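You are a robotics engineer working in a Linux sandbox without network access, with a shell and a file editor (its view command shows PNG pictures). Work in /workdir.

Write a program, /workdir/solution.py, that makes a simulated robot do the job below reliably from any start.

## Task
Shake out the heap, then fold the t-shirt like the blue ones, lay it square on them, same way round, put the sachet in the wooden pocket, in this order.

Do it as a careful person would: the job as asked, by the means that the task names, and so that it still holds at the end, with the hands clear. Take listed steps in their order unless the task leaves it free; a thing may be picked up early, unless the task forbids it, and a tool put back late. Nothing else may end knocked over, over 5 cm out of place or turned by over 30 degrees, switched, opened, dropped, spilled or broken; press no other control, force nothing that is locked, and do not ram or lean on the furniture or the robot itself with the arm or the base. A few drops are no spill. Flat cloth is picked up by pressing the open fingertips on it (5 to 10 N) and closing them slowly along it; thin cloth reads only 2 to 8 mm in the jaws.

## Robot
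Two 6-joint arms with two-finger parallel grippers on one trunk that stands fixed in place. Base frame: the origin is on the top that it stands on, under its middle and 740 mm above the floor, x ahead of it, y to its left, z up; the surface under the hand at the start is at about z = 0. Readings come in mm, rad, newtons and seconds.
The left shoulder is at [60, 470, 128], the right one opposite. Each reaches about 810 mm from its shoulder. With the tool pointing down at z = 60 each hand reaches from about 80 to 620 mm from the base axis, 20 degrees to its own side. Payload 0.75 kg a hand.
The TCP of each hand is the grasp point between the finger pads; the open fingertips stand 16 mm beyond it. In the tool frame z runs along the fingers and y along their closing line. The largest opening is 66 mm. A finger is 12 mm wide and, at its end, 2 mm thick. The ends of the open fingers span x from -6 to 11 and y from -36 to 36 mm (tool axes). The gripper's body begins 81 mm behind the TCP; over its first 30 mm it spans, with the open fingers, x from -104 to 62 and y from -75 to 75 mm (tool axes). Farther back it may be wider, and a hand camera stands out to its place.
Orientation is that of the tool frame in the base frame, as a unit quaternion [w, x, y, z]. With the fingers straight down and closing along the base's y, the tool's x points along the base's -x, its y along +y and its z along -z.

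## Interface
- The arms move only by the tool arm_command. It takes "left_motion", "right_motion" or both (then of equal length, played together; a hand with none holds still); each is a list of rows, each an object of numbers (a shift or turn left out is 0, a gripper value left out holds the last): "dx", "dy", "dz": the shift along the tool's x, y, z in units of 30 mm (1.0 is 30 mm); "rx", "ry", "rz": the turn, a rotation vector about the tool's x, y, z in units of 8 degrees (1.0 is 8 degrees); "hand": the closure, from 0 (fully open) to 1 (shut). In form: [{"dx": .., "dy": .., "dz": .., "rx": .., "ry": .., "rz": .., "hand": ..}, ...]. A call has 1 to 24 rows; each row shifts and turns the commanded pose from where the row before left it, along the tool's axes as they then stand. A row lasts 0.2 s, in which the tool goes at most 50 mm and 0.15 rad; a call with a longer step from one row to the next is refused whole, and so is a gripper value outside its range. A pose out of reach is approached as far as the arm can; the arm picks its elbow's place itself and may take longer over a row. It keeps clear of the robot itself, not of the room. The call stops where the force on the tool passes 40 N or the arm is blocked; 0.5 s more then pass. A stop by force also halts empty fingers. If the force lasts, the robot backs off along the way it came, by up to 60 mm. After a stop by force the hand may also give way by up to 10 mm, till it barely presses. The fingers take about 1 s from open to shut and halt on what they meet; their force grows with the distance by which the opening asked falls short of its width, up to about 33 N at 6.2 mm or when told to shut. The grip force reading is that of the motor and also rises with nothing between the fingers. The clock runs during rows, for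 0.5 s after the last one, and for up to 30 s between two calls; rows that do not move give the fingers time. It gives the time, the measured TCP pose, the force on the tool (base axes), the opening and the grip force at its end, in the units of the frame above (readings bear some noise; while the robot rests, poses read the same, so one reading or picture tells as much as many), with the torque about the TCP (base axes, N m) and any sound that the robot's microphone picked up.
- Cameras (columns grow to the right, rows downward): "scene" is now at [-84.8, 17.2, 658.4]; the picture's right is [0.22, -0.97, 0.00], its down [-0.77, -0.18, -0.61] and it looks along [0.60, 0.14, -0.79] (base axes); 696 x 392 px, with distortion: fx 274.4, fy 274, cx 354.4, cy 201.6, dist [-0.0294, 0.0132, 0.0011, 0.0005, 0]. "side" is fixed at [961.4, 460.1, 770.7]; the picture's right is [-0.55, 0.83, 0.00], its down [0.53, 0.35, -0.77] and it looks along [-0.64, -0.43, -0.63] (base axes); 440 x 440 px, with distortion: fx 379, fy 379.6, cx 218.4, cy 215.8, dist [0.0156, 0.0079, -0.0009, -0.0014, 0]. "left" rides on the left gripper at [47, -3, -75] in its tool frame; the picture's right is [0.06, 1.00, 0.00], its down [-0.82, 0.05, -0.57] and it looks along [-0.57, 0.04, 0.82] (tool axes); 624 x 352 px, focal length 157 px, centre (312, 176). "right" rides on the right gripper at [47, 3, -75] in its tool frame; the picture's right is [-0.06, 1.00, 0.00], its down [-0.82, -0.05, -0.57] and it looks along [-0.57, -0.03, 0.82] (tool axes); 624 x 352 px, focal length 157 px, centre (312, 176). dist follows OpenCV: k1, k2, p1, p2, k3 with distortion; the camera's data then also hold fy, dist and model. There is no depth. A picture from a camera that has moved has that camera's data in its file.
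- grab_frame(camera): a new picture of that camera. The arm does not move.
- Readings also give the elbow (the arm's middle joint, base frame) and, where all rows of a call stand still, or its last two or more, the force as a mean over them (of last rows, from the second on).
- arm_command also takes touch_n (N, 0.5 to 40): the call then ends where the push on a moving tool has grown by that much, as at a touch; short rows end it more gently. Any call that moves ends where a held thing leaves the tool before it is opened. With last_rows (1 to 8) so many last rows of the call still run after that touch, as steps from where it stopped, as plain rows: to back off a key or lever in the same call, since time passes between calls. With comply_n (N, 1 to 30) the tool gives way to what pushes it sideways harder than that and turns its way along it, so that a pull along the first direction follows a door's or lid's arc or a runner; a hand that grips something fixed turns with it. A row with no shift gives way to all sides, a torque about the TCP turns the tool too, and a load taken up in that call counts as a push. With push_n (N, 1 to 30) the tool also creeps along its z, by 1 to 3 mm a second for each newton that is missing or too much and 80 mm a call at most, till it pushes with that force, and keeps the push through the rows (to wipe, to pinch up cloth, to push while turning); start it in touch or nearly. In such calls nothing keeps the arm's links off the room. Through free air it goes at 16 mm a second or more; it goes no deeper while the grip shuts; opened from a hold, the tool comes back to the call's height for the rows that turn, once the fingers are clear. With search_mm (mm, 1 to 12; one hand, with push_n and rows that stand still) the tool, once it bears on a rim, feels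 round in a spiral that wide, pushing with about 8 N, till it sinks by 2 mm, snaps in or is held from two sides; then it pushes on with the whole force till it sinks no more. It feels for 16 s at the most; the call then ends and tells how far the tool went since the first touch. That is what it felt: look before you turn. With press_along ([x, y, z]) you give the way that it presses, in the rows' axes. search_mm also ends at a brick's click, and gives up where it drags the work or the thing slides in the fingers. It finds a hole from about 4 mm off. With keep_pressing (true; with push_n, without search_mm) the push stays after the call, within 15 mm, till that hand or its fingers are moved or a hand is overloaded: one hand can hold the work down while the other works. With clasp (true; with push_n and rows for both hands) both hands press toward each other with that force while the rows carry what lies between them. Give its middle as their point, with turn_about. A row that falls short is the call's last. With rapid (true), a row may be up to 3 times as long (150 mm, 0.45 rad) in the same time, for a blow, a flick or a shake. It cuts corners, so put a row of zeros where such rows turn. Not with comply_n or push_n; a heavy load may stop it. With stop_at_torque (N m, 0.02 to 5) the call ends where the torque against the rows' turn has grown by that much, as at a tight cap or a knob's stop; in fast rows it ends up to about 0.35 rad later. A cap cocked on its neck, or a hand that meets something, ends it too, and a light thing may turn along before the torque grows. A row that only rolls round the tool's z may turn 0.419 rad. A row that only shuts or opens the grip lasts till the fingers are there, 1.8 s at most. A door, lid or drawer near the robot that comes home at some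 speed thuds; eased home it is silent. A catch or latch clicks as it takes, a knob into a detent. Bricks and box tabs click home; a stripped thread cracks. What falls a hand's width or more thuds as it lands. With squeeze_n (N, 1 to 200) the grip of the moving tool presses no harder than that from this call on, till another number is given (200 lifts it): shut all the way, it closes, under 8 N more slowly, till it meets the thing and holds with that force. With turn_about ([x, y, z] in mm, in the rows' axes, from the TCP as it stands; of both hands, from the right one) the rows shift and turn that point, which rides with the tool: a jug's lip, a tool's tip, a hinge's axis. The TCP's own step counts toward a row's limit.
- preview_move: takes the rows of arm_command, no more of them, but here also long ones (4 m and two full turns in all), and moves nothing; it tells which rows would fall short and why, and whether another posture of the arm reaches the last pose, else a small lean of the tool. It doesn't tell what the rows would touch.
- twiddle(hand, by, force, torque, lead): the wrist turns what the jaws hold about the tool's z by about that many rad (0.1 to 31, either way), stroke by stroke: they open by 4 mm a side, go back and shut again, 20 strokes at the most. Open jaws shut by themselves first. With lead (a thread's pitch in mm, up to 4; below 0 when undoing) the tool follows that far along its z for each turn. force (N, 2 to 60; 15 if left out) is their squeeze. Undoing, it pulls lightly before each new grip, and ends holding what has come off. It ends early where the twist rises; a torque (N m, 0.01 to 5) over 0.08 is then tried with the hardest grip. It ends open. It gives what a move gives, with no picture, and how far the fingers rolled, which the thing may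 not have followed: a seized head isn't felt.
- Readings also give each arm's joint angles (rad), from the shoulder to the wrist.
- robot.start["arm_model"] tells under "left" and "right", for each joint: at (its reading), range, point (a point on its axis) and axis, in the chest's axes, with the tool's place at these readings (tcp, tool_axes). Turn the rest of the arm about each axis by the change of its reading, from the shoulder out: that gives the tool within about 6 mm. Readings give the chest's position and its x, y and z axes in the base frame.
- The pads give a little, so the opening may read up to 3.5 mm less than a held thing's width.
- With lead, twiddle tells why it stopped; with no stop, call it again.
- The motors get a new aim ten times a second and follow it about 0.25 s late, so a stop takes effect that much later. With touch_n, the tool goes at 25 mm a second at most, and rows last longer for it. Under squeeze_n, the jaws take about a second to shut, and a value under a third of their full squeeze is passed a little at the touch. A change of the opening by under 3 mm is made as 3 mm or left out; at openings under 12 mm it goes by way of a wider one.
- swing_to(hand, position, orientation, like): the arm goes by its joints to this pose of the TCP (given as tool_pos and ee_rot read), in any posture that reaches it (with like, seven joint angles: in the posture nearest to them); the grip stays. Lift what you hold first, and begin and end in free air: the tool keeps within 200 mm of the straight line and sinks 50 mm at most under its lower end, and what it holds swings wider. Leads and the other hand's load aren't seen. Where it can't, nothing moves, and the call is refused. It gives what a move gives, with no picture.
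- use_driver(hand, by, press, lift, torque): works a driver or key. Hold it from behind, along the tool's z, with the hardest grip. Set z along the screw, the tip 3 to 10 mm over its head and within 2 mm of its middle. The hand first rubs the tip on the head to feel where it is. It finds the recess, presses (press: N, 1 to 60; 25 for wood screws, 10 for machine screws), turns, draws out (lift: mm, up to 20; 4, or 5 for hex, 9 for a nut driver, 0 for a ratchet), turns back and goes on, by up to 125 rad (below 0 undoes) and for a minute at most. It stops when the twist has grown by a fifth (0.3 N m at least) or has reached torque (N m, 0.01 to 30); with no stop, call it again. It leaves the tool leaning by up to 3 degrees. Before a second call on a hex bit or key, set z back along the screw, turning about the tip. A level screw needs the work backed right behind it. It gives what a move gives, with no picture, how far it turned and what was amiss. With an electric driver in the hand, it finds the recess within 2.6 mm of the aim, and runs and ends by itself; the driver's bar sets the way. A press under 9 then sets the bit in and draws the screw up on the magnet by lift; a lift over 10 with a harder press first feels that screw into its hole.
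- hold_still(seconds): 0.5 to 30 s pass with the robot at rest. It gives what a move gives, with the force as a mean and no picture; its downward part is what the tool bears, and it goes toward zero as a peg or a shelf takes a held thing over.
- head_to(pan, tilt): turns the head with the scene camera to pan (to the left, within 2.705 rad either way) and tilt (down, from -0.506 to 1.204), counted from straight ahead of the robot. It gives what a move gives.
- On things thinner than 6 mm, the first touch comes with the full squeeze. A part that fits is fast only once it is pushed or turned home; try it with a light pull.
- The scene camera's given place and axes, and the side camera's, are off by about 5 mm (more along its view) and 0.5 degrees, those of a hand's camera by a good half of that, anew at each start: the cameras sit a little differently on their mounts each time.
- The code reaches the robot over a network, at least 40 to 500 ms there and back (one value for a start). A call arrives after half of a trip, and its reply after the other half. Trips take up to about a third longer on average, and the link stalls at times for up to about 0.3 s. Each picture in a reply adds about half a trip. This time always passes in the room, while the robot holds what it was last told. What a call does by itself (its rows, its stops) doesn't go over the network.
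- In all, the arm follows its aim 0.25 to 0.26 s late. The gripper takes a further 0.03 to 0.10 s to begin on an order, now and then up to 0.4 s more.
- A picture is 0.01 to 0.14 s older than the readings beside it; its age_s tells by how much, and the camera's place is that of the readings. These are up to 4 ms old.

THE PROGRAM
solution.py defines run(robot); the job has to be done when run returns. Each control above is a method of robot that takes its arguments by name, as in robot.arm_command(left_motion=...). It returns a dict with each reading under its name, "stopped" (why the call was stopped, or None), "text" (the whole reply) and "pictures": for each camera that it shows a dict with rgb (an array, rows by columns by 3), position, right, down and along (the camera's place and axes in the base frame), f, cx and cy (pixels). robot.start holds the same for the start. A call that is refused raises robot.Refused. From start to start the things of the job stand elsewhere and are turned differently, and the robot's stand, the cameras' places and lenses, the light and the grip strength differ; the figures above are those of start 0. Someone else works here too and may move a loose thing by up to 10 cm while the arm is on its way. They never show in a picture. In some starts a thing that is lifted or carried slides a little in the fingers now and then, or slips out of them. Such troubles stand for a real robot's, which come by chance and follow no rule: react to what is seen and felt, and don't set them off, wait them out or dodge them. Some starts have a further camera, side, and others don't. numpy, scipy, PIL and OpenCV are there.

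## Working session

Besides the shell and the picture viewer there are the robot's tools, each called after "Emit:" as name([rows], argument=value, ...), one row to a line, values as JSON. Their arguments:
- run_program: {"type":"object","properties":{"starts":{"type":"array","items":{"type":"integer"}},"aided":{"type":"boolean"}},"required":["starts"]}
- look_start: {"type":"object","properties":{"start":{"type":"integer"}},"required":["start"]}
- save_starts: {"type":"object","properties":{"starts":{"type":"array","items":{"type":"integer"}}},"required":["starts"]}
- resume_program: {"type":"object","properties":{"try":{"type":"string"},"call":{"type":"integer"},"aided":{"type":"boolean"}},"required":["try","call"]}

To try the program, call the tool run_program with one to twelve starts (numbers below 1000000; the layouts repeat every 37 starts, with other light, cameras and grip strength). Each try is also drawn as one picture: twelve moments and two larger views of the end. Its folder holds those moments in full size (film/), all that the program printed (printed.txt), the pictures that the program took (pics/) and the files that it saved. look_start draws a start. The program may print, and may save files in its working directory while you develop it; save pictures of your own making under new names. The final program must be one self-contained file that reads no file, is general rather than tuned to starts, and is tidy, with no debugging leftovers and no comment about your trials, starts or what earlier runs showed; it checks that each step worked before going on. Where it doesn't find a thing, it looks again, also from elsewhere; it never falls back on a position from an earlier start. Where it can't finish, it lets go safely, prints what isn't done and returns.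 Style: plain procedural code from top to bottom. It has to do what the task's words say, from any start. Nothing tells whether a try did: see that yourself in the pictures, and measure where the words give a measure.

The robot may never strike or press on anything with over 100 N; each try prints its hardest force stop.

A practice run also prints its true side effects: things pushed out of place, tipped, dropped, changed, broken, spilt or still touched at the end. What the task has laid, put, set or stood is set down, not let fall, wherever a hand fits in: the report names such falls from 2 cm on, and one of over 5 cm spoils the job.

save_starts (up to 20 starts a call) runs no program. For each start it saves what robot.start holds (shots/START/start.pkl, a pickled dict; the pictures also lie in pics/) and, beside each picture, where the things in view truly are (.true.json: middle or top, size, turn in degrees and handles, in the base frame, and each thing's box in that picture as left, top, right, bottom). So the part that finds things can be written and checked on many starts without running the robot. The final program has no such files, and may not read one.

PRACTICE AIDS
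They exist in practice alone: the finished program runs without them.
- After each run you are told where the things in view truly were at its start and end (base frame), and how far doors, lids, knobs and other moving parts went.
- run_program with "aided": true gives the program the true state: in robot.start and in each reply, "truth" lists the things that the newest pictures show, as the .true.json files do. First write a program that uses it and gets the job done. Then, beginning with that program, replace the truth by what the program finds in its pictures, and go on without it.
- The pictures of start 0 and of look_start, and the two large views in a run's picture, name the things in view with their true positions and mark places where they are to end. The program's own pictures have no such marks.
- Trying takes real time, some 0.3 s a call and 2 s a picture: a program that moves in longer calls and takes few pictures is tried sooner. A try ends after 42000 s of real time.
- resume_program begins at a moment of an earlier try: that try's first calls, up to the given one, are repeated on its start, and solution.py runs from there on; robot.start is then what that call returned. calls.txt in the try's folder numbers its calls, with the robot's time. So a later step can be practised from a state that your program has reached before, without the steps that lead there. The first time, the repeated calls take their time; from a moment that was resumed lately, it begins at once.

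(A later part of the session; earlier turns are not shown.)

```bash
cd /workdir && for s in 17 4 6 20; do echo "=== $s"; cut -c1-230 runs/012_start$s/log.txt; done
```

```text
=== 17
layout 17 {'relief': 0}
   true board [259.0, 370.0, 8.0] -10.0
work pose (np.float64(22.72888177961449), array([220., 370., -40.]), np.float64(679.9360680378676))
   board [261.  369.4  -9.7] by hand [260.8 381.8  -9.9]
[wall] t=11.2 stop=None
    l p=[268.2 440.5  27.3] err=[ 2.1 -3.   3.4] ang=[-0.9 -0.7 -0.7] F=[0.1, -0.2, 7.5] w=6.1 g=24.1
[slid] t=14.6 stop=None
    l p=[261.7 432.7  26.2] err=[6.8 0.1 2.3] ang=[-0.8 -0.8  2.6] F=[6.1, 4.5, 5.3] w=10.8 g=23.6
   at [249.25971635 371.51699928 -16.86999669] goal [220. 370. -40.] torque [0.15, -0.09, 0.54]
   true board [247.0, 372.0, 8.0] -17.0
[slid] t=17.8 stop=None
    l p=[244.9 421.4  25.8] err=[ 5.6 -1.1  1.9] ang=[-0.6 -0.7  2.1] F=[7.7, 2.2, 5.8] w=9.5 g=23.8
   at [216.45623411 367.25108197 -33.51112212] goal [220. 370. -40.] torque [0.19, 0.0, 0.43]
   true board [214.0, 367.0, 8.0] -33.0
[slid] t=20.2 stop=None
    l p=[246.5 419.7  25.2] err=[-0.7 -0.1  1.3] ang=[-0.5 -0.5  2.7] F=[-7.1, 4.8, 6.1] w=11.2 g=24.0
   at [217.62010319 365.99511901 -34.50602309] goal [220. 370. -40.] torque [0.01, -0.23, 0.5]
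   true board [215.0, 366.0, 8.0] -34.0
ok True
board [216.17780281 365.82488138 -34.04111746]
   true board [215.0, 366.0, 8.0] -34.0
   board [216.2 365.8 -34. ] by hand None
[wall] t=32.3 stop=None
    l p=[248.6 417.9  26.5] err=[ 3.2 -1.6  3.4] ang=[-0.7 -0.9 -0.1] F=[0.1, -1.3, 3.5] w=5.9 g=23.9
[slid] t=35.5 stop=None
    l p=[264.3 427.7  24.9] err=[-1.4 -3.4  1.8] ang=[-1.  -0.5 -2.6] F=[-8.3, -2.6, 9.0] w=8.8 g=24.0
   at [240.14621887 369.48345695 -25.09965725] goal [261.01674494 369.43069533  -9.70648682] torque [0.18, -0.14, -0.44]
   true board [238.0, 370.0, 8.0] -25.0
[slid] t=38.7 stop=None
    l p=[270.3 429.3  24.5] err=[-3.5 -1.8  1.4] ang=[-0.5 -0.4 -3.1] F=[-10.7, 0.4, 9.2] w=11.0 g=23.8
   at [251.08479658 368.98356798 -20.33690843] goal [261.01674494 369.43069533  -9.70648682] torque [0.27, -0.06, -0.53]
   true board [249.0, 369.0, 8.0] -20.0
[slid] t=41.1 stop=None
    l p=[271.8 428.8  24.4] err=[-0.8 -0.5  1.3] ang=[-0.5 -0.3 -1.7] F=[-1.8, 0.0, 0.1] w=9.0 g=23.9
   at [277.97559683 365.03053616   5.75428975] goal [261.01674494 369.43069533  -9.70648682] torque [0.29, 0.14, -0.35]
   true board [277.0, 365.0, 8.0] 6.0
ok True
board [283.69644465 365.66697236  10.87652451] home [261.01674494 369.43069533  -9.70648682]
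   true board [282.0, 366.0, 8.0] 11.0
sachet [ 434. -386.   48.] in pocket frame 5 -766 {'name': 'sachet', 'centre': [435.0, -394.0, 11.0], 'size': [64.0, 42.0, 22.0], 'yaw': 35.0, 'tilt': 0, 'foot_top_z': [0.0, 22.0]}
   sachet [ 434. -386.   48.] by hand [ 437. -399.   39.] {'name': 'sachet', 'centre': [435.0, -394.0, 11.0], 'size': [64.0, 42.0, 22.0], 'yaw': 35.0, 'tilt': 0, 'foot_top_z': [0.0, 22.0]}
[sachet] t=56.2 stop=None
    r p=[ 436.8 -400.7   23.6] err=[2.1 2.6 1.7] ang=[ 0.8 -0.3  0.1] F=[2.0, 0.4, 4.0] w=41.9 g=7.0
[set down] t=63.3 stop=None
    r p=[266.5  17.2  26.2] err=[1.5 2.2 8. ] ang=[ 0.7 -0.3 -0. ] F=[0.4, 1.3, 3.7] w=41.9 g=7.2
sachet [274.   9. 176.] in pocket frame -77 -349 {'name': 'sachet', 'centre': [273.0, 6.0, 13.0], 'size': [64.0, 42.0, 22.0], 'yaw': -5.0, 'tilt': 2, 'foot_top_z': [0.0, 25.0]}
   sachet [274.   9. 176.] by hand [277.   7.  -4.] {'name': 'sachet', 'centre': [273.0, 6.0, 13.0], 'size': [64.0, 42.0, 22.0], 'yaw': -5.0, 'tilt': 2, 'foot_top_z': [0.0, 25.0]}
[sachet] t=77.6 stop=None
    l p=[275.    4.6  22.2] err=[ 3.3 -1.3  4.1] ang=[-0.5 -0.4  0.1] F=[1.2, -0.8, 4.0] w=41.8 g=7.2
   pocket [283.7 365.6  10.8] by hand None
   true board [282.0, 366.0, 8.0] 11.0
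[set down] t=87.3 stop=None
    l p=[289.4 361.3  31. ] err=[ 4.7 -2.9  8.2] ang=[-0.8 -1.   0. ] F=[-0.2, 1.6, 13.8] w=41.8 g=7.2
sachet [296. 364. -64.] in pocket frame 9 -2 {'name': 'sachet', 'centre': [287.0, 361.0, 19.0], 'size': [64.0, 42.0, 22.0], 'yaw': -78.0, 'tilt': 0, 'foot_top_z': [8.0, 30.0]}
stowed True
=== 4
layout 4 {'wall': -61}
   true board [261.0, 345.0, 8.0] -4.0
work pose (np.float64(24.299962417924718), array([220., 370., -40.]), np.float64(679.9360680378676))
   board [252.6 344.3  -4.5] by hand [266.1 343.9  -3.4]
[wall] t=10.4 stop=None
    l p=[258.7 280.9  27.7] err=[ 1.3 -3.4  4.7] ang=[-0.8 -0.4  0.2] F=[-0.4, -1.1, 5.8] w=5.7 g=31.9
[slid] t=14.2 stop=None
    l p=[194.4 322.9  27.6] err=[ 3.1 -3.5  1.6] ang=[-0.8 -0.2  2. ] F=[4.3, -4.2, 1.7] w=6.5 g=31.8
   at [215.79802135 376.25506479 -34.57526491] goal [220. 370. -40.] torque [0.15, -0.23, 0.43]
   true board [226.0, 376.0, 8.0] -35.0
[slid] t=15.9 stop=None
    l p=[193.9 322.9  27.6] err=[ 2.4 -1.4  1.6] ang=[-0.6 -0.3  2.6] F=[4.2, -0.6, 1.4] w=7.2 g=31.8
   at [215.18966535 376.26501325 -34.58439178] goal [220. 370. -40.] torque [0.12, -0.16, 0.53]
   true board [226.0, 376.0, 8.0] -35.0
[slid] t=17.6 stop=None
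    l p=[193.9 322.9  27.5] err=[1.2 0.3 1.5] ang=[-0.7 -0.3  2.6] F=[0.6, 0.5, 0.4] w=8.7 g=32.0
   at [215.26853838 376.55926632 -34.68668388] goal [220. 370. -40.] torque [0.24, -0.01, 0.57]
   true board [226.0, 376.0, 8.0] -35.0
ok True
board [215.16609281 377.5701994  -34.87698221]
   true board [226.0, 376.0, 8.0] -35.0
   board [215.2 377.6 -34.9] by hand [230.9 374.6 -33.7]
[wall] t=27.0 stop=None
    l p=[193.9 324.5  26.5] err=[ 1.6 -1.1  3.7] ang=[-1.  -0.8 -0.1] F=[-0.5, -0.2, 8.3] w=5.7 g=32.1
[slid] t=30.0 stop=None
    l p=[257.8 280.2  27.8] err=[-1.3  0.6  2. ] ang=[-0.4 -0.2 -1.9] F=[-4.3, 2.8, -2.6] w=5.7 g=31.9
   at [255.83162561 342.01053795  -7.95046838] goal [252.62238038 344.30617787  -4.53689882] torque [0.03, -0.31, -0.33]
   true board [264.0, 343.0, 9.0] -8.0
ok True
board [255.96348077 341.82096048  -7.76855657] home [252.62238038 344.30617787  -4.53689882]
   true board [264.0, 343.0, 8.0] -8.0
sachet [ 394. -443.  -11.] in pocket frame 244 -758 {'name': 'sachet', 'centre': [401.0, -437.0, 11.0], 'size': [64.0, 42.0, 22.0], 'yaw': -6.0, 'tilt': 0, 'foot_top_z': [0.0, 22.0]}
   sachet [ 394. -443.  -11.] by hand [ 404. -439.  176.] {'name': 'sachet', 'centre': [401.0, -437.0, 11.0], 'size': [64.0, 42.0, 22.0], 'yaw': -6.0, 'tilt': 0, 'foot_top_z': [0.0, 22.0]}
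[sachet] t=41.1 stop=None
    r p=[ 402.4 -437.1   21.8] err=[3.5 3.5 2.3] ang=[ 0.8 -0.6 -0.2] F=[0.7, 0.0, 4.4] w=41.4 g=6.9
[set down] t=46.9 stop=None
    r p=[267.2  17.2  26.6] err=[ 2.2  2.2 11.2] ang=[ 0.8 -0.3 -0.1] F=[0.8, -0.3, 4.8] w=41.4 g=5.4
sachet [263.   5. 179.] in pocket frame 52 -332 {'name': 'sachet', 'centre': [269.0, 9.0, 12.0], 'size': [64.0, 42.0, 22.0], 'yaw': -1.0, 'tilt': 3, 'foot_top_z': [0.0, 24.0]}
   sachet [263.   5. 179.] by hand [272.   4. 181.] {'name': 'sachet', 'centre': [269.0, 9.0, 12.0], 'size': [64.0, 42.0, 22.0], 'yaw': -1.0, 'tilt': 3, 'foot_top_z': [0.0, 24.0]}
[sachet] t=58.9 stop=None
    l p=[271.8   2.8  21.2] err=[ 2.1 -1.   5.9] ang=[-0.5 -0.5  0.2] F=[0.3, 0.2, 5.3] w=41.8 g=7.7
   pocket [255.9 341.8  -7.8] by hand None
   true board [264.0, 343.0, 8.0] -8.0
[set down] t=67.8 stop=None
    l p=[262.3 337.1  29.7] err=[ 2.9 -2.   6.1] ang=[-0.9 -0.9  0.2] F=[-0.8, 0.9, 12.3] w=41.4 g=7.3
sachet [259. 368.  68.] in pocket frame 4 22 {'name': 'sachet', 'centre': [259.0, 351.0, 19.0], 'size': [64.0, 42.0, 22.0], 'yaw': -100.0, 'tilt': 0, 'foot_top_z': [8.0, 30.0]}
stowed True
=== 6
layout 6 {'relief': 6}
   true board [212.0, 323.0, 8.0] 4.0
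work pose (np.float64(26.958375469415422), array([220., 370., -40.]), np.float64(679.9360680378676))
   board [214.4 327.6   4.2] by hand None
[wall] t=10.9 stop=None
    l p=[207.1 387.9  27.7] err=[ 2.3 -1.3  2.9] ang=[-0.8 -0.8  1. ] F=[0.8, 0.3, 5.4] w=6.3 g=33.1
[slid] t=15.1 stop=None
    l p=[251.6 419.   31. ] err=[-3.4 -1.4  0.2] ang=[-0.9 -0.   1.9] F=[-2.5, 1.2, -2.1] w=6.0 g=32.5
   at [211.24438089 384.42736266 -42.93763726] goal [220. 370. -40.] torque [-0.27, -0.07, 0.35]
   true board [211.0, 379.0, 10.0] -43.0
[slid] t=17.1 stop=None
    l p=[257.  408.6  29.9] err=[-4.1  0.9 -0.9] ang=[-0.4  0.3 -0.2] F=[-4.7, 3.2, -0.8] w=5.7 g=33.1
   at [215.63388736 373.37116388 -43.8218732 ] goal [220. 370. -40.] torque [-0.3, 0.34, -0.07]
   true board [215.0, 368.0, 9.0] -44.0
[slid] t=19.2 stop=None
    l p=[257.9 407.1  29.9] err=[-4.1  0.6 -0.9] ang=[-0.4  0.4 -1.7] F=[-4.3, 2.5, -1.5] w=5.7 g=32.9
   at [217.46827779 370.71871295 -42.3515137 ] goal [220. 370. -40.] torque [-0.16, 0.22, -0.4]
   true board [217.0, 366.0, 9.0] -42.0
ok True
board [217.02801341 372.24713388 -42.51071755]
   true board [217.0, 365.0, 8.0] -42.0
   board [217.  372.2 -42.5] by hand [216.9 354.5 -36.5]
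[wall] t=29.8 stop=None
    l p=[250.3 404.7  27.1] err=[ 1.7 -2.7  1.4] ang=[-0.9 -0.5  0.4] F=[-0.4, 0.9, 0.3] w=6.0 g=32.8
[slid] t=34.7 stop=None
    l p=[200.5 374.9  30.2] err=[ 1.3 -0.7 -1.5] ang=[-0.   0.3 -1.5] F=[5.0, -2.0, -7.1] w=5.7 g=33.4
   at [209.47188791 317.64415088   1.71632186] goal [214.36608543 327.59240381   4.15722537] torque [-0.05, 0.18, -0.3]
   true board [206.0, 314.0, 10.0] 1.0
[slid] t=36.7 stop=None
    l p=[203.5 382.4  31.6] err=[ 1.9 -2.8 -0.1] ang=[-0.2 -0.  -1.7] F=[4.3, -3.3, -5.2] w=5.7 g=33.2
   at [214.57480478 326.29630057   4.00409498] goal [214.36608543 327.59240381   4.15722537] torque [-0.2, -0.15, -0.31]
   true board [211.0, 322.0, 11.0] 4.0
ok True
board [213.9508499  327.21755176   3.91293243] home [214.36608543 327.59240381   4.15722537]
   true board [211.0, 322.0, 8.0] 4.0
sachet [ 339. -415.  -24.] in pocket frame 74 -749 {'name': 'sachet', 'centre': [334.0, -414.0, 11.0], 'size': [64.0, 42.0, 22.0], 'yaw': -19.0, 'tilt': 0, 'foot_top_z': [0.0, 22.0]}
   sachet [ 339. -415.  -24.] by hand [ 326. -410.  -22.] {'name': 'sachet', 'centre': [334.0, -414.0, 11.0], 'size': [64.0, 42.0, 22.0], 'yaw': -19.0, 'tilt': 0, 'foot_top_z': [0.0, 22.0]}
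[sachet] t=49.9 stop=None
    r p=[ 327.2 -408.8   29.5] err=[2.4 1.8 3.9] ang=[ 0.9 -0.5 -0.2] F=[0.7, -1.1, 5.5] w=41.4 g=7.1
   STOPPED stopped in row 10 (right hand): the held thing left the tool; the commanded pose is now the measured one []
[failed] t=53.3 stop=stopped in row 10 (right hand): the held thing left the tool; the commanded pose is now the measured one
    l p=[194.4 423.5 278.3] err=[-0.6  1.2 -1.7] ang=[-0.5 -0.1  0.2] F=[1.0, 1.1, 0.6] w=25.8 g=0.0
    r p=[ 285.8 -135.8   43.8] err=[0. 0. 0.] ang=[0. 0. 0.] F=[-0.6, 0.4, -0.1] w=19.2 g=0.0
sachet [ 313. -252.  -15.] in pocket frame 58 -585 {'name': 'sachet', 'centre': [309.0, -253.0, 11.0], 'size': [64.0, 42.0, 22.0], 'yaw': -12.0, 'tilt': 0, 'foot_top_z': [0.0, 22.0]}
   sachet [ 313. -252.  -15.] by hand [ 300. -254.  -14.] {'name': 'sachet', 'centre': [309.0, -253.0, 11.0], 'size': [64.0, 42.0, 22.0], 'yaw': -12.0, 'tilt': 0, 'foot_top_z': [0.0, 22.0]}
[sachet] t=64.6 stop=None
    r p=[ 299.4 -251.6   27.4] err=[1.5 2.6 4.3] ang=[ 0.6 -0.4  0.1] F=[-0.4, -1.5, 3.8] w=41.7 g=7.5
[set down] t=69.6 stop=None
    r p=[267.6  15.7  30.4] err=[2.6 0.7 7.3] ang=[ 0.6 -0.6 -0.3] F=[0.5, 0.3, 3.1] w=41.7 g=7.0
sachet [279.  17. 183.] in pocket frame 44 -313 {'name': 'sachet', 'centre': [275.0, 16.0, 15.0], 'size': [64.0, 42.0, 22.0], 'yaw': 2.0, 'tilt': 12, 'foot_top_z': [0.0, 30.0]}
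   sachet [279.  17. 183.] by hand [272.  17.   6.] {'name': 'sachet', 'centre': [275.0, 16.0, 15.0], 'size': [64.0, 42.0, 22.0], 'yaw': 2.0, 'tilt': 12, 'foot_top_z': [0.0, 30.0]}
[sachet] t=82.5 stop=None
    l p=[270.2  15.5  25.7] err=[ 2.7 -0.6  0.6] ang=[-0.3 -0.2  0.4] F=[0.1, 0.2, 5.3] w=43.5 g=9.7
   pocket [213.9 327.    4. ] by hand [166.7 295.4   7.7]
   true board [211.0, 322.0, 8.0] 4.0
[set down] t=92.6 stop=None
    l p=[170.5 287.7  33.5] err=[ 3.6 -3.7  4.7] ang=[-1.  -0.8  0.4] F=[0.2, 0.5, 12.8] w=42.0 g=5.3
sachet [161. 292.  60.] in pocket frame -55 -33 {'name': 'sachet', 'centre': [153.0, 282.0, 21.0], 'size': [64.0, 42.0, 22.0], 'yaw': -92.0, 'tilt': 90, 'foot_top_z': [0.0, 42.0]}
   sachet [161. 292.  60.] by hand [135. 283.  92.] {'name': 'sachet', 'centre': [153.0, 282.0, 21.0], 'size': [64.0, 42.0, 22.0], 'yaw': -92.0, 'tilt': 90, 'foot_top_z': [0.0, 42.0]}
   STOPPED stopped in row 2 (left hand): the force on the tool passed its limit at 49 N (the readings are from after the stop); the commanded pose is now the measured one []
[failed] t=103.4 stop=stopped in row 2 (left hand): the force on the tool passed its limit at 49 N (the readings are from after the stop); the commanded pose is now the measured one
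    l p=[136.7 280.4  39.6] err=[0. 0. 0.] ang=[0. 0. 0.] F=[-1.1, -0.4, 4.0] w=65.4 g=0.1
    r p=[ 194.8 -423.9  277.4] err=[-0.2 -1.6 -2.6] ang=[ 0.6 -0.3  0.1] F=[0.2, 0.9, 0.6] w=53.7 g=0.0
sachet [163. 293.  61.] in pocket frame -53 -32 {'name': 'sachet', 'centre': [153.0, 282.0, 21.0], 'size': [64.0, 42.0, 22.0], 'yaw': -92.0, 'tilt': 90, 'foot_top_z': [0.0, 42.0]}
   sachet [163. 293.  61.] by hand [134. 282.  92.] {'name': 'sachet', 'centre': [153.0, 282.0, 21.0], 'size': [64.0, 42.0, 22.0], 'yaw': -92.0, 'tilt': 90, 'foot_top_z': [0.0, 42.0]}
[sachet] t=116.8 stop=None
    l p=[132.8 283.1  21.1] err=[-0.6 -1.7  5.3] ang=[-0.6  0.1  0.4] F=[0.3, -1.2, 5.6] w=21.6 g=9.1
[failed] t=116.8 stop=None
    l p=[132.8 283.1  21.1] err=[-0.6 -1.7  5.3] ang=[-0.6  0.1  0.4] F=[0.3, -1.2, 5.6] w=21.6 g=9.1
    r p=[ 195.  -423.9  277.2] err=[-0.  -1.6 -2.8] ang=[ 0.5 -0.3 -0.1] F=[0.2, 0.7, 1.6] w=53.7 g=0.1
sachet [143. 294.  55.] in pocket frame -78 -29 {'name': 'sachet', 'centre': [135.0, 283.0, 21.0], 'size': [64.0, 42.0, 22.0], 'yaw': -94.0, 'tilt': 90, 'foot_top_z': [0.0, 42.0]}
   sachet [143. 294.  55.] by hand [116. 285.  92.] {'name': 'sachet', 'centre': [135.0, 283.0, 21.0], 'size': [64.0, 42.0, 22.0], 'yaw': -94.0, 'tilt': 90, 'foot_top_z': [0.0, 42.0]}
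[sachet] t=130.9 stop=None
    l p=[115.3 286.6  21.6] err=[-0.1 -1.   4.8] ang=[-0.5 -0.2  0.5] F=[-0.5, -0.8, 4.0] w=21.6 g=7.4
[failed] t=130.9 stop=None
    l p=[115.3 286.6  21.6] err=[-0.1 -1.   4.8] ang=[-0.5 -0.2  0.5] F=[-0.5, -0.8, 4.0] w=21.6 g=7.4
    r p=[ 195.  -423.9  277.2] err=[-0.  -1.6 -2.8] ang=[ 0.6 -0.4 -0. ] F=[-0.3, 0.6, 0.9] w=53.7 g=0.1
stowed False
=== 20
layout 20 {'relief': 0}
   true board [342.0, 379.0, 8.0] 19.0
work pose (np.float64(34.340403263805214), array([220., 370., -40.]), np.float64(679.9360680378676))
   board [337.7 384.   18.7] by hand None
[wall] t=9.7 stop=None
    l p=[316.1 439.5  27. ] err=[ 3.  -2.1  2.6] ang=[-1.1 -0.6 -0. ] F=[0.3, 0.2, 1.8] w=5.7 g=33.2
[slid] t=15.0 stop=None
    l p=[261.4 419.8  27. ] err=[ 6.5 -0.6  2.6] ang=[-1.1 -0.9  3.2] F=[7.1, 2.3, 6.2] w=8.2 g=32.3
   at [235.44982348 367.96292093 -26.64717912] goal [220. 370. -40.] torque [-0.22, 0.18, 0.55]
   true board [240.0, 364.0, 8.0] -27.0
[slid] t=17.4 stop=None
    l p=[255.7 413.7  26.9] err=[ 6.8 -0.2  2.5] ang=[-1.1 -0.9  4.1] F=[6.2, 3.1, 7.8] w=10.5 g=32.8
   at [227.40414963 363.32385311 -30.04377838] goal [220. 370. -40.] torque [-0.27, 0.12, 0.73]
   true board [232.0, 358.0, 8.0] -30.0
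[slid] t=19.1 stop=None
    l p=[253.7 410.5  26.9] err=[ 5.9 -1.5  2.5] ang=[-1.1 -0.8  4.8] F=[4.9, 3.3, 7.8] w=12.4 g=33.0
   at [221.70644496 362.58748899 -34.35040629] goal [220. 370. -40.] torque [-0.49, -0.03, 0.9]
   true board [227.0, 357.0, 8.0] -34.0
ok True
board [220.95034447 363.0603535  -34.2083833 ]
   true board [227.0, 357.0, 8.0] -34.0
   board [221.  363.1 -34.2] by hand [224.8 351.1 -33.1]
[wall] t=27.3 stop=None
    l p=[256.6 404.   28.4] err=[ 3.3 -1.7  3.5] ang=[-0.8 -0.7  0.3] F=[0.9, 0.2, 8.1] w=5.9 g=32.9
[slid] t=31.9 stop=None
    l p=[315.1 428.9  27.4] err=[-0.7 -1.5  2.5] ang=[-0.5 -0.7 -2. ] F=[-7.9, 1.2, 10.0] w=5.9 g=32.6
   at [326.79166351 375.13716114  16.56635504] goal [337.73306284 383.98380148  18.65992811] torque [-0.08, -0.03, -0.49]
   true board [332.0, 370.0, 8.0] 15.0
[slid] t=33.6 stop=None
    l p=[322.7 434.   27.5] err=[-2.  -4.4  2.6] ang=[-0.9 -0.5 -1.1] F=[-7.3, -2.7, 5.5] w=5.7 g=33.4
   at [337.7087702  382.11587828  20.86265099] goal [337.73306284 383.98380148  18.65992811] torque [-0.01, -0.13, -0.24]
   true board [343.0, 377.0, 8.0] 19.0
ok True
board [339.1389238  382.60390267  18.86616186] home [337.73306284 383.98380148  18.65992811]
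   true board [343.0, 377.0, 8.0] 19.0
sachet [ 485. -337.  121.] in pocket frame -95 -729 {'name': 'sachet', 'centre': [488.0, -344.0, 11.0], 'size': [64.0, 42.0, 22.0], 'yaw': 108.0, 'tilt': 0, 'foot_top_z': [0.0, 22.0]}
   sachet [ 485. -337.  121.] by hand [ 487. -348.  -69.] {'name': 'sachet', 'centre': [488.0, -344.0, 11.0], 'size': [64.0, 42.0, 22.0], 'yaw': 108.0, 'tilt': 0, 'foot_top_z': [0.0, 22.0]}
[sachet] t=45.6 stop=None
    r p=[ 485.2 -346.3   19.5] err=[0.1 4.1 1.9] ang=[ 1.1 -0.2 -0.1] F=[-2.2, -1.0, 3.9] w=41.6 g=7.8
[set down] t=51.0 stop=None
    r p=[266.1  18.   23.1] err=[1.1 3.  8.9] ang=[ 0.8 -0.5 -0.1] F=[-0.4, 1.5, 4.5] w=41.6 g=7.5
sachet [259.  25. 180.] in pocket frame -191 -313 {'name': 'sachet', 'centre': [262.0, 20.0, 11.0], 'size': [64.0, 42.0, 22.0], 'yaw': 177.0, 'tilt': 0, 'foot_top_z': [0.0, 22.0]}
   sachet [259.  25. 180.] by hand [258.  26.  -2.] {'name': 'sachet', 'centre': [262.0, 20.0, 11.0], 'size': [64.0, 42.0, 22.0], 'yaw': 177.0, 'tilt': 0, 'foot_top_z': [0.0, 22.0]}
[sachet] t=62.2 stop=None
    l p=[258.1  25.4  25.3] err=[ 2.6 -0.5  4.4] ang=[-0.1 -0.6  0.1] F=[0.4, -2.4, 10.7] w=41.6 g=7.8
   pocket [338.8 382.6  18.9] by hand None
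   true board [343.0, 377.0, 8.0] 19.0
[set down] t=70.0 stop=None
    l p=[344.6 380.8  33.7] err=[ 3.3 -0.7  6. ] ang=[-1.  -1.   0.1] F=[-1.5, 1.9, 10.1] w=41.8 g=8.8
sachet [353. 386. 121.] in pocket frame 14 -2 {'name': 'sachet', 'centre': [347.0, 376.0, 19.0], 'size': [64.0, 42.0, 22.0], 'yaw': 108.0, 'tilt': 0, 'foot_top_z': [8.0, 30.0]}
stowed True
```

```bash
cd /workdir && for s in 27 30 21 5; do echo "=== $s"; cut -c1-200 runs/012_start$s/log.txt; done
```

```text
=== 27
layout 27 {'wall': -61, 'relief': 6}
   true board [378.0, 421.0, 8.0] 14.0
work pose (np.float64(35.04503589555956), array([220., 370., -40.]), np.float64(679.9360680378676))
   board [375.3 418.6  15.1] by hand [383.8 420.7  12.2]
[wall] t=10.3 stop=None
    l p=[392.7 359.3  27. ] err=[ 0.7 -2.   3.4] ang=[-0.5 -0.4  0.1] F=[1.9, -1.4, 7.9] w=5.7 g=33.2
[slid] t=15.0 stop=None
    l p=[185.1 328.9  27.4] err=[ 2.6  0.5 -2.2] ang=[0.1 0.1 1.4] F=[3.3, -3.2, -5.1] w=5.7 g=32.7
   at [221.45753685 374.52970733 -37.94588547] goal [220. 370. -40.] torque [-0.02, -0.01, 0.27]
   true board [223.0, 376.0, 8.0] -38.0
ok True
board [219.90393578 375.11920118 -37.97596218]
   true board [223.0, 376.0, 8.0] -38.0
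   board [219.9 375.1 -38. ] by hand None
[wall] t=24.8 stop=None
    l p=[180.2 328.4  27.5] err=[ 3.  -1.5  2.2] ang=[-0.4 -0.9 -1.2] F=[-0.9, 1.6, 3.8] w=5.7 g=33.0
[slid] t=29.4 stop=None
    l p=[382.1 357.4  32.1] err=[-3.2 -1.7  0.8] ang=[-0.2 -0.1 -1.7] F=[-4.3, 0.5, -2.0] w=5.7 g=33.4
   at [369.34910158 416.64977184  15.31993564] goal [375.25901048 418.61475159  15.12449197] torque [0.13, -0.22, -0.32]
   true board [370.0, 417.0, 12.0] 15.0
ok True
board [368.40101837 414.33302956  15.75309266] home [375.25901048 418.61475159  15.12449197]
   true board [371.0, 417.0, 8.0] 15.0
sachet [ 574. -311.   67.] in pocket frame 2 -754 {'name': 'sachet', 'centre': [568.0, -315.0, 11.0], 'size': [64.0, 42.0, 22.0], 'yaw': 67.0, 'tilt': 0, 'foot_top_z': [0.0, 22.0]}
   sachet [ 574. -311.   67.] by hand [ 574. -317.   73.] {'name': 'sachet', 'centre': [568.0, -315.0, 11.0], 'size': [64.0, 42.0, 22.0], 'yaw': 67.0, 'tilt': 0, 'foot_top_z': [0.0, 22.0]}
[sachet] t=42.0 stop=None
    r p=[ 576.6 -317.5   27.3] err=[-0.  -1.8 -4.7] ang=[-0.8  0.3  0.2] F=[3.0, 1.7, 4.4] w=41.5 g=7.9
[set down] t=47.5 stop=None
    r p=[268.7  12.6  27.6] err=[ 3.7 -2.4 -1.7] ang=[-0.6 -0.9  0.1] F=[1.5, 0.9, 6.0] w=41.5 g=8.1
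sachet [277.   8.  -3.] in pocket frame -198 -366 {'name': 'sachet', 'centre': [275.0, 7.0, 11.0], 'size': [64.0, 42.0, 22.0], 'yaw': -6.0, 'tilt': 0, 'foot_top_z': [0.0, 22.0]}
   sachet [277.   8.  -3.] by hand [277.   6. 172.] {'name': 'sachet', 'centre': [275.0, 7.0, 11.0], 'size': [64.0, 42.0, 22.0], 'yaw': -6.0, 'tilt': 0, 'foot_top_z': [0.0, 22.0]}
[sachet] t=59.7 stop=None
    l p=[275.5   5.7  24.3] err=[2.3 0.1 3.2] ang=[-0.  -0.6  0.1] F=[-0.9, 2.4, 2.3] w=41.4 g=8.8
   pocket [368.5 414.4  15.7] by hand None
   true board [367.0, 445.0, 8.0] 11.0
[set down] t=68.1 stop=None
    l p=[375.5 411.9  36.2] err=[ 4.4 -1.6 12.1] ang=[-0.5 -1.5 -0.2] F=[-4.2, 0.5, 19.2] w=42.0 g=10.5
sachet [399. 427.  14.] in pocket frame 32 -19 {'name': 'sachet', 'centre': [371.0, 412.0, 29.0], 'size': [64.0, 42.0, 22.0], 'yaw': -73.0, 'tilt': 18, 'foot_top_z': [8.0, 50.0]}
   sachet [399. 427.  14.] by hand [375. 412. -71.] {'name': 'sachet', 'centre': [371.0, 412.0, 29.0], 'size': [64.0, 42.0, 22.0], 'yaw': -73.0, 'tilt': 18, 'foot_top_z': [8.0, 50.0]}
   STOPPED stopped in row 3 (left hand): the force on the tool passed its limit at 48 N (the readings are from after the stop); the commanded pose is now the measured one []
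[failed] t=79.8 stop=stopped in row 3 (left hand): the force on the tool passed its limit at 48 N (the readings are from after the stop); the commanded pose is now the measured one
    l p=[389.  410.1  62.4] err=[0. 0. 0.] ang=[0. 0. 0.] F=[-2.5, 2.4, 7.9] w=66.0 g=0.1
    r p=[ 194.2 -420.8  278.4] err=[-0.8  1.5 -1.6] ang=[-0.8 -0.4  0.1] F=[0.1, 0.7, 1.9] w=53.5 g=0.0
stowed False
=== 30
layout 30 {}
   true board [555.0, 432.0, 8.0] -56.0
work pose (np.float64(72.26188690746582), array([280., 260., -50.]), np.float64(574.0582821280295))
   board [549.9 427.8 -55.5] by hand [558.3 430.9 -55.2]
[wall] t=11.7 stop=None
    l p=[605.1 467.3  24.9] err=[-0.1 -2.6  0.4] ang=[-0.5  0.1 -0. ] F=[-7.5, -1.1, 0.1] w=5.7 g=30.2
[slid] t=16.5 stop=None
    l p=[334.5 308.   24.5] err=[ 3.1  1.5 -3. ] ang=[0.5 0.2 1.1] F=[7.0, -1.0, 0.9] w=5.7 g=30.1
   at [287.47074026 262.31940402 -48.55977943] goal [280. 260. -50.] torque [0.18, 0.16, 0.21]
   true board [290.0, 266.0, 8.0] -48.0
ok True
board [287.65892597 262.87698381 -48.27398844]
   true board [290.0, 266.0, 8.0] -48.0
   board [287.7 262.9 -48.3] by hand [292.8 266.3 -47.4]
[wall] t=27.3 stop=None
    l p=[335.5 309.4  26.4] err=[ 1.1 -1.3  3.6] ang=[-0.4 -0.6  0. ] F=[-1.0, 1.0, 0.0] w=5.7 g=30.6
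[slid] t=32.0 stop=None
    l p=[599.4 463.2  26.7] err=[-2.4 -6.7  0.9] ang=[-0.4 -0.2 -0.8] F=[-10.5, -0.7, 1.2] w=5.7 g=29.9
   at [544.82439209 423.78916577 -56.6569065 ] goal [549.87601397 427.83147119 -55.53658473] torque [-0.06, -0.14, -0.23]
   true board [549.0, 428.0, 8.0] -57.0
ok True
board [544.36679302 424.68941556 -56.65717655] home [549.87601397 427.83147119 -55.53658473]
   true board [549.0, 429.0, 8.0] -57.0
sachet [  62. -240.  114.] in pocket frame 289 -769 {'name': 'sachet', 'centre': [60.0, -237.0, 11.0], 'size': [64.0, 42.0, 22.0], 'yaw': -68.0, 'tilt': 0, 'foot_top_z': [0.0, 22.0]}
   sachet [  62. -240.  114.] by hand [  48. -231.  108.] {'name': 'sachet', 'centre': [60.0, -237.0, 11.0], 'size': [64.0, 42.0, 22.0], 'yaw': -68.0, 'tilt': 0, 'foot_top_z': [0.0, 22.0]}
[sachet] t=45.7 stop=None
    r p=[  47.9 -232.4   20.6] err=[1.3 2.2 3.9] ang=[ 1.  -0.6  0.2] F=[0.0, 1.5, 3.9] w=41.7 g=7.0
[set down] t=51.6 stop=None
    r p=[265.6  17.9  24.9] err=[ 0.6  2.9 11.2] ang=[ 1.  -0.6  0.6] F=[0.8, 1.3, 3.9] w=41.7 g=6.6
sachet [270.   3. 184.] in pocket frame 200 -461 {'name': 'sachet', 'centre': [269.0, 9.0, 15.0], 'size': [64.0, 42.0, 22.0], 'yaw': -174.0, 'tilt': 7, 'foot_top_z': [0.0, 30.0]}
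   sachet [270.   3. 184.] by hand [271.  10.   6.] {'name': 'sachet', 'centre': [269.0, 9.0, 15.0], 'size': [64.0, 42.0, 22.0], 'yaw': -174.0, 'tilt': 7, 'foot_top_z': [0.0, 30.0]}
[sachet] t=63.9 stop=None
    l p=[270.8   7.7  33. ] err=[ 3.  -0.3  1.2] ang=[-0.2 -0.6  0.1] F=[-1.0, 0.6, 2.9] w=41.5 g=7.2
   pocket [544.5 424.6 -56.6] by hand None
   true board [549.0, 429.0, 8.0] -57.0
[set down] t=74.7 stop=None
    l p=[547.1 423.7  45. ] err=[1.1 0.3 1.5] ang=[-0.4 -0.2  0.2] F=[2.0, -0.2, 1.9] w=41.5 g=7.1
sachet [599. 459.  35.] in pocket frame 1 64 {'name': 'sachet', 'centre': [549.0, 429.0, 19.0], 'size': [64.0, 42.0, 22.0], 'yaw': 34.0, 'tilt': 0, 'foot_top_z': [8.0, 30.0]}
   sachet [599. 459.  35.] by hand [551. 431.  35.] {'name': 'sachet', 'centre': [549.0, 429.0, 19.0], 'size': [64.0, 42.0, 22.0], 'yaw': 34.0, 'tilt': 0, 'foot_top_z': [8.0, 30.0]}
[sachet] t=88.2 stop=None
    l p=[551.  432.9  42.2] err=[1.2 4.  4.2] ang=[-0.1 -0.1  0.4] F=[-3.6, 3.1, 5.2] w=41.9 g=7.8
   STOPPED None ['left hand out of reach, approached as far as the arm can: row 19 (row 19: joint 6 at its end (1 is at the shoulder); short by 8.0 mm and 0.122 rad)']
[failed] t=92.6 stop=None
    l p=[432.9 361.3  48.4] err=[0. 0. 0.] ang=[0. 0. 0.] F=[5.9, -2.6, -4.5] w=42.3 g=9.4
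    r p=[ 194.5 -424.5  278.4] err=[-0.5 -2.2 -1.6] ang=[ 1.1 -0.1 -0.3] F=[0.1, 1.0, 0.2] w=53.7 g=0.0
   unreachable? left [433. 361.  56.] [-0.28100872  0.25491659  1.82761488 -0.00575467  1.09274381 -3.04155343]
   unreachable? left [433. 361.  93.] [-0.28100872  0.201676    1.76839857 -0.00547111  1.20519895 -3.04224491]
   unreachable? left [409. 368. 141.] [-0.28081655  0.0728974   1.77458636 -0.00525752  1.32778896 -3.04274373]
   STOPPED None ['left hand out of reach, approached as far as the arm can: row 6 (row 6: joint 6 at its end (1 is at the shoulder); short by 21.0 mm and 0.244 rad)']
sachet [448. 378.  60.] in pocket frame -11 -107 {'name': 'sachet', 'centre': [433.0, 361.0, 22.0], 'size': [64.0, 42.0, 22.0], 'yaw': 147.0, 'tilt': 5, 'foot_top_z': [8.0, 36.0]}
   sachet [448. 378.  60.] by hand [432. 364. 148.] {'name': 'sachet', 'centre': [433.0, 361.0, 22.0], 'size': [64.0, 42.0, 22.0], 'yaw': 147.0, 'tilt': 5, 'foot_top_z': [8.0, 36.0]}
[sachet] t=106.0 stop=None
    l p=[433.2 363.5  37.7] err=[ 5.7 -0.  17.7] ang=[-0.8 -2.3  0.4] F=[-0.1, 0.6, 3.7] w=41.9 g=7.8
   STOPPED None ['left hand out of reach, approached as far as the arm can: row 4 (row 4: joint 6 at its end (1 is at the shoulder); short by 4.0 mm and 0.052 rad)']
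[failed] t=107.4 stop=None
    l p=[424.1 361.4  54.4] err=[0. 0. 0.] ang=[0. 0. 0.] F=[5.4, 0.2, -2.8] w=41.9 g=7.2
    r p=[ 194.3 -424.5  278.5] err=[-0.7 -2.2 -1.5] ang=[ 1.1 -0.2 -0.2] F=[1.1, 0.6, -0.2] w=53.7 g=0.1
   unreachable? left [424. 361.  62.] [-0.2869323   0.1989777   1.88710275 -0.00642741  1.05094737 -3.04899544]
   unreachable? left [424. 361.  99.] [-0.2869323   0.14533404  1.82520703 -0.00606751  1.1664845  -3.04980138]
   unreachable? left [400. 369. 141.] [-0.28670841  0.0221513   1.83796166 -0.00582926  1.27691191 -3.0502758 ]
   STOPPED None ['left hand out of reach, approached as far as the arm can: row 6 (row 6: joint 6 at its end (1 is at the shoulder); short by 20.0 mm and 0.244 rad)']
sachet [431. 366. 130.] in pocket frame -9 -128 {'name': 'sachet', 'centre': [420.0, 362.0, 19.0], 'size': [64.0, 42.0, 22.0], 'yaw': 144.0, 'tilt': 0, 'foot_top_z': [8.0, 30.0]}
   STOPPED None ['left hand out of reach, approached as far as the arm can: row 1 (row 1: joint 6 at its end (1 is at the shoulder); short by 6.0 mm and 0.262 rad)']
[failed] t=111.1 stop=None
    l p=[396.9 367.1 141.3] err=[0. 0. 0.] ang=[0. 0. 0.] F=[0.5, -0.9, -2.4] w=65.7 g=0.1
    r p=[ 194.3 -424.5  278.5] err=[-0.7 -2.2 -1.5] ang=[ 1.1 -0.2 -0.2] F=[0.4, 0.7, 0.2] w=53.7 g=0.1
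   STOPPED None ['left hand out of reach, approached as far as the arm can: row 11 (row 11: joint 6 at its end (1 is at the shoulder); short by 13.0 mm and 0.192 rad)']
sachet [431. 366. 129.] in pocket frame -9 -128 {'name': 'sachet', 'centre': [420.0, 362.0, 19.0], 'size': [64.0, 42.0, 22.0], 'yaw': 144.0, 'tilt': 0, 'foot_top_z': [8.0, 30.0]}
   STOPPED None ['left hand out of reach, approached as far as the arm can: row 1 (row 1: joint 6 at its end (1 is at the shoulder); short by 9.0 mm and 0.244 rad)']
[failed] t=115.4 stop=None
    l p=[358.5 382.6 188.5] err=[0. 0. 0.] ang=[0. 0. 0.] F=[2.2, -1.1, 0.5] w=65.7 g=0.1
    r p=[ 194.3 -424.5  278.6] err=[-0.7 -2.2 -1.4] ang=[ 1.1 -0.2 -0.2] F=[0.9, -0.8, -0.3] w=53.7 g=0.0
   unreachable? left [358. 383. 196.] [-0.27054045 -0.67053094  2.54481971 -0.07422088  0.30448038 -3.06531617]
   unreachable? left [358. 383. 234.] [-0.27054045 -0.70745472  2.43664993 -0.051206    0.44929927 -3.09000329]
   STOPPED None ['left hand out of reach, approached as far as the arm can: row 6 (row 6: joint 6 at its end (1 is at the shoulder); short by 12.0 mm and 0.227 rad)']
stowed False
=== 21
layout 21 {'relief': -3}
   true board [212.0, 385.0, 8.0] -20.0
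work pose (np.float64(19.32524959173419), array([220., 370., -40.]), np.float64(679.9360680378676))
   board [213.1 395.9 -19.2] by hand [206.4 365.3 -17.7]
   STOPPED stopped in row 3 (left hand): the force on the tool passed its limit at 54 N (the readings are from after the stop); the commanded pose is now the measured one []
ok False
board [212.1534157  395.46839187 -18.98453085]
   true board [212.0, 385.0, 8.0] -20.0
   board [212.2 395.5 -19. ] by hand [210.7 384.5 -19. ]
[wall] t=15.2 stop=None
    l p=[226.6 444.   27. ] err=[-0.1 -0.3  5. ] ang=[-0.2 -0.3  0.4] F=[1.1, -0.1, 4.0] w=5.7 g=23.6
[slid] t=16.6 stop=None
    l p=[227.4 443.8  25.6] err=[-0.5 -0.8  6.6] ang=[-0.2 -0.3  0.9] F=[-5.6, -0.5, 14.5] w=5.7 g=24.0
   at [212.12139587 395.44774537 -18.92060274] goal [213.12736264 395.89664511 -19.15491262] torque [-0.04, 0.16, 0.21]
   true board [212.0, 385.0, 8.0] -20.0
ok True
board [213.44951051 395.91392726 -19.15020391] home [213.12736264 395.89664511 -19.15491262]
   true board [212.0, 385.0, 8.0] -20.0
sachet [ 367. -438.  148.] in pocket frame 419 -737 {'name': 'sachet', 'centre': [361.0, -446.0, 11.0], 'size': [64.0, 42.0, 22.0], 'yaw': -25.0, 'tilt': 0, 'foot_top_z': [0.0, 22.0]}
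   sachet [ 367. -438.  148.] by hand [ 362. -447.  -23.] {'name': 'sachet', 'centre': [361.0, -446.0, 11.0], 'size': [64.0, 42.0, 22.0], 'yaw': -25.0, 'tilt': 0, 'foot_top_z': [0.0, 22.0]}
[sachet] t=30.3 stop=None
    r p=[ 362.2 -447.7   22.9] err=[-5.2 -2.8 -4. ] ang=[ 0.8 -0.  -0.4] F=[1.4, -0.9, 3.1] w=41.6 g=7.6
[set down] t=36.6 stop=None
    r p=[263.8  12.7  24.7] err=[-1.2 -2.3  7.4] ang=[ 0.8 -0.2 -0.3] F=[-0.9, -2.5, 7.8] w=41.6 g=7.3
sachet [261.  20.  -0.] in pocket frame 169 -339 {'name': 'sachet', 'centre': [259.0, 11.0, 11.0], 'size': [64.0, 42.0, 22.0], 'yaw': -1.0, 'tilt': 0, 'foot_top_z': [0.0, 22.0]}
   sachet [261.  20.  -0.] by hand [255.  11.   1.] {'name': 'sachet', 'centre': [259.0, 11.0, 11.0], 'size': [64.0, 42.0, 22.0], 'yaw': -1.0, 'tilt': 0, 'foot_top_z': [0.0, 22.0]}
[sachet] t=50.0 stop=None
    l p=[251.7   8.4  18.7] err=[-2.2  4.4  1.1] ang=[ 0.3 -0.2 -0.1] F=[-1.1, 3.0, 2.9] w=41.6 g=7.0
   pocket [213.4 396.  -19.2] by hand [211.2 387.3 -17.8]
   true board [212.0, 385.0, 8.0] -20.0
[set down] t=59.5 stop=None
    l p=[214.4 384.3  26.1] err=[ 1.3 -1.1  8.2] ang=[-0.4 -0.3 -0.2] F=[-1.4, -0.7, 9.8] w=41.6 g=7.8
sachet [220. 400.  66.] in pocket frame 9 5 {'name': 'sachet', 'centre': [208.0, 381.0, 19.0], 'size': [64.0, 42.0, 22.0], 'yaw': -110.0, 'tilt': 0, 'foot_top_z': [8.0, 30.0]}
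stowed True
=== 5
layout 5 {}
   true board [395.0, 301.0, 8.0] 12.0
work pose (np.float64(34.743222564740975), array([220., 370., -40.]), np.float64(679.9360680378676))
   board [394.9 311.8  11.2] by hand [398.8 302.9  12.8]
[wall] t=10.3 stop=None
    l p=[381.9 360.3  27.1] err=[ 1.1 -2.1  3.4] ang=[-0.6 -0.4  0.1] F=[3.1, -0.8, 5.0] w=5.9 g=30.7
[slid] t=14.9 stop=None
    l p=[262.  408.7  27.4] err=[ 4.1 -2.1  0.7] ang=[-0.6 -0.4  1.1] F=[6.4, -2.1, 0.5] w=5.9 g=30.7
   at [221.93144152 369.69403781 -38.39185219] goal [220. 370. -40.] torque [0.21, -0.07, 0.19]
   true board [225.0, 358.0, 8.0] -38.0
ok True
board [220.61457036 371.08632383 -38.42404302]
   true board [225.0, 358.0, 8.0] -38.0
   board [220.6 371.1 -38.4] by hand [227.6 359.7 -36.8]
[wall] t=25.8 stop=None
    l p=[261.8 409.7  27.8] err=[ 1.9 -2.   3.2] ang=[-0.6 -0.8 -0.1] F=[1.2, -1.1, 2.7] w=5.9 g=30.5
[slid] t=30.4 stop=None
    l p=[379.  361.3  27.6] err=[-4.6  0.1  0. ] ang=[-0.5  0.1 -1.3] F=[-6.1, 0.9, -1.5] w=5.9 g=31.2
   at [389.83553136 311.20040944   8.92693806] goal [394.8597865  311.80555032  11.23883782] torque [0.2, -0.11, -0.29]
   true board [390.0, 301.0, 8.0] 9.0
ok True
board [390.29648781 311.2917075    8.82104583] home [394.8597865  311.80555032  11.23883782]
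   true board [390.0, 301.0, 8.0] 9.0
sachet [ 517. -377.  -11.] in pocket frame 20 -700 {'name': 'sachet', 'centre': [524.0, -381.0, 11.0], 'size': [64.0, 42.0, 22.0], 'yaw': -3.0, 'tilt': 0, 'foot_top_z': [0.0, 22.0]}
   sachet [ 517. -377.  -11.] by hand [ 531. -382.  185.] {'name': 'sachet', 'centre': [524.0, -381.0, 11.0], 'size': [64.0, 42.0, 22.0], 'yaw': -3.0, 'tilt': 0, 'foot_top_z': [0.0, 22.0]}
[sachet] t=42.5 stop=None
    r p=[ 530.5 -383.2   20.9] err=[ 1.6 -1.6  2.1] ang=[-0.7 -0.1 -0.2] F=[-2.0, -0.3, 4.0] w=41.6 g=6.4
[set down] t=48.2 stop=None
    r p=[267.3  11.3  23.7] err=[ 2.3 -3.7 -3.4] ang=[-1.1 -0.8  0.1] F=[0.3, 0.2, 3.9] w=41.7 g=6.4
sachet [259.  10.  -5.] in pocket frame -176 -278 {'name': 'sachet', 'centre': [264.0, 4.0, 11.0], 'size': [64.0, 42.0, 22.0], 'yaw': -7.0, 'tilt': 0, 'foot_top_z': [0.0, 22.0]}
   sachet [259.  10.  -5.] by hand [266.  -0.  -5.] {'name': 'sachet', 'centre': [264.0, 4.0, 11.0], 'size': [64.0, 42.0, 22.0], 'yaw': -7.0, 'tilt': 0, 'foot_top_z': [0.0, 22.0]}
[sachet] t=60.9 stop=None
    l p=[265.1   0.4  19.1] err=[ 3.1 -0.9  4.4] ang=[-0.1 -0.6  0.1] F=[-0.1, 3.1, 3.9] w=41.5 g=7.1
   pocket [390.2 311.3   8.8] by hand [391.  308.    7.5]
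   true board [390.0, 301.0, 8.0] 9.0
[set down] t=69.7 stop=None
    l p=[395.5 304.   28.9] err=[ 3.  -2.1  9.5] ang=[-0.9 -0.9  0.6] F=[-2.5, 0.1, 14.8] w=41.5 g=7.0
sachet [403. 322. 103.] in pocket frame 13 7 {'name': 'sachet', 'centre': [392.0, 307.0, 19.0], 'size': [64.0, 42.0, 22.0], 'yaw': -83.0, 'tilt': 0, 'foot_top_z': [8.0, 30.0]}
stowed True
```

```bash
cd /workdir && python3 dev/tv.py -s 260 -c left -k 0:4 -w 4 runs/012_start17 runs/012_start6 runs/012_start27 runs/012_start21 runs/012_start5 runs/012_start30 && cat runs/012_start27/calls.txt | cut -c1-150 | tail -22
```

```text
33 51.8 s arm_command
34 51.9 s grab_frame
35 54.7 s arm_command
36 54.8 s grab_frame
37 55.9 s arm_command
38 57.0 s arm_command
39 59.7 s arm_command
40 64.2 s arm_command
41 64.3 s grab_frame
42 65.8 s arm_command
43 66.9 s arm_command
44 68.1 s arm_command
45 70.8 s arm_command
46 73.0 s arm_command
47 73.2 s grab_frame
48 75.2 s arm_command
49 75.4 s grab_frame
50 78.5 s arm_command
51 79.8 s arm_command
52 82.4 s arm_command
53 82.5 s grab_frame
54 83.0 s grab_frame
```

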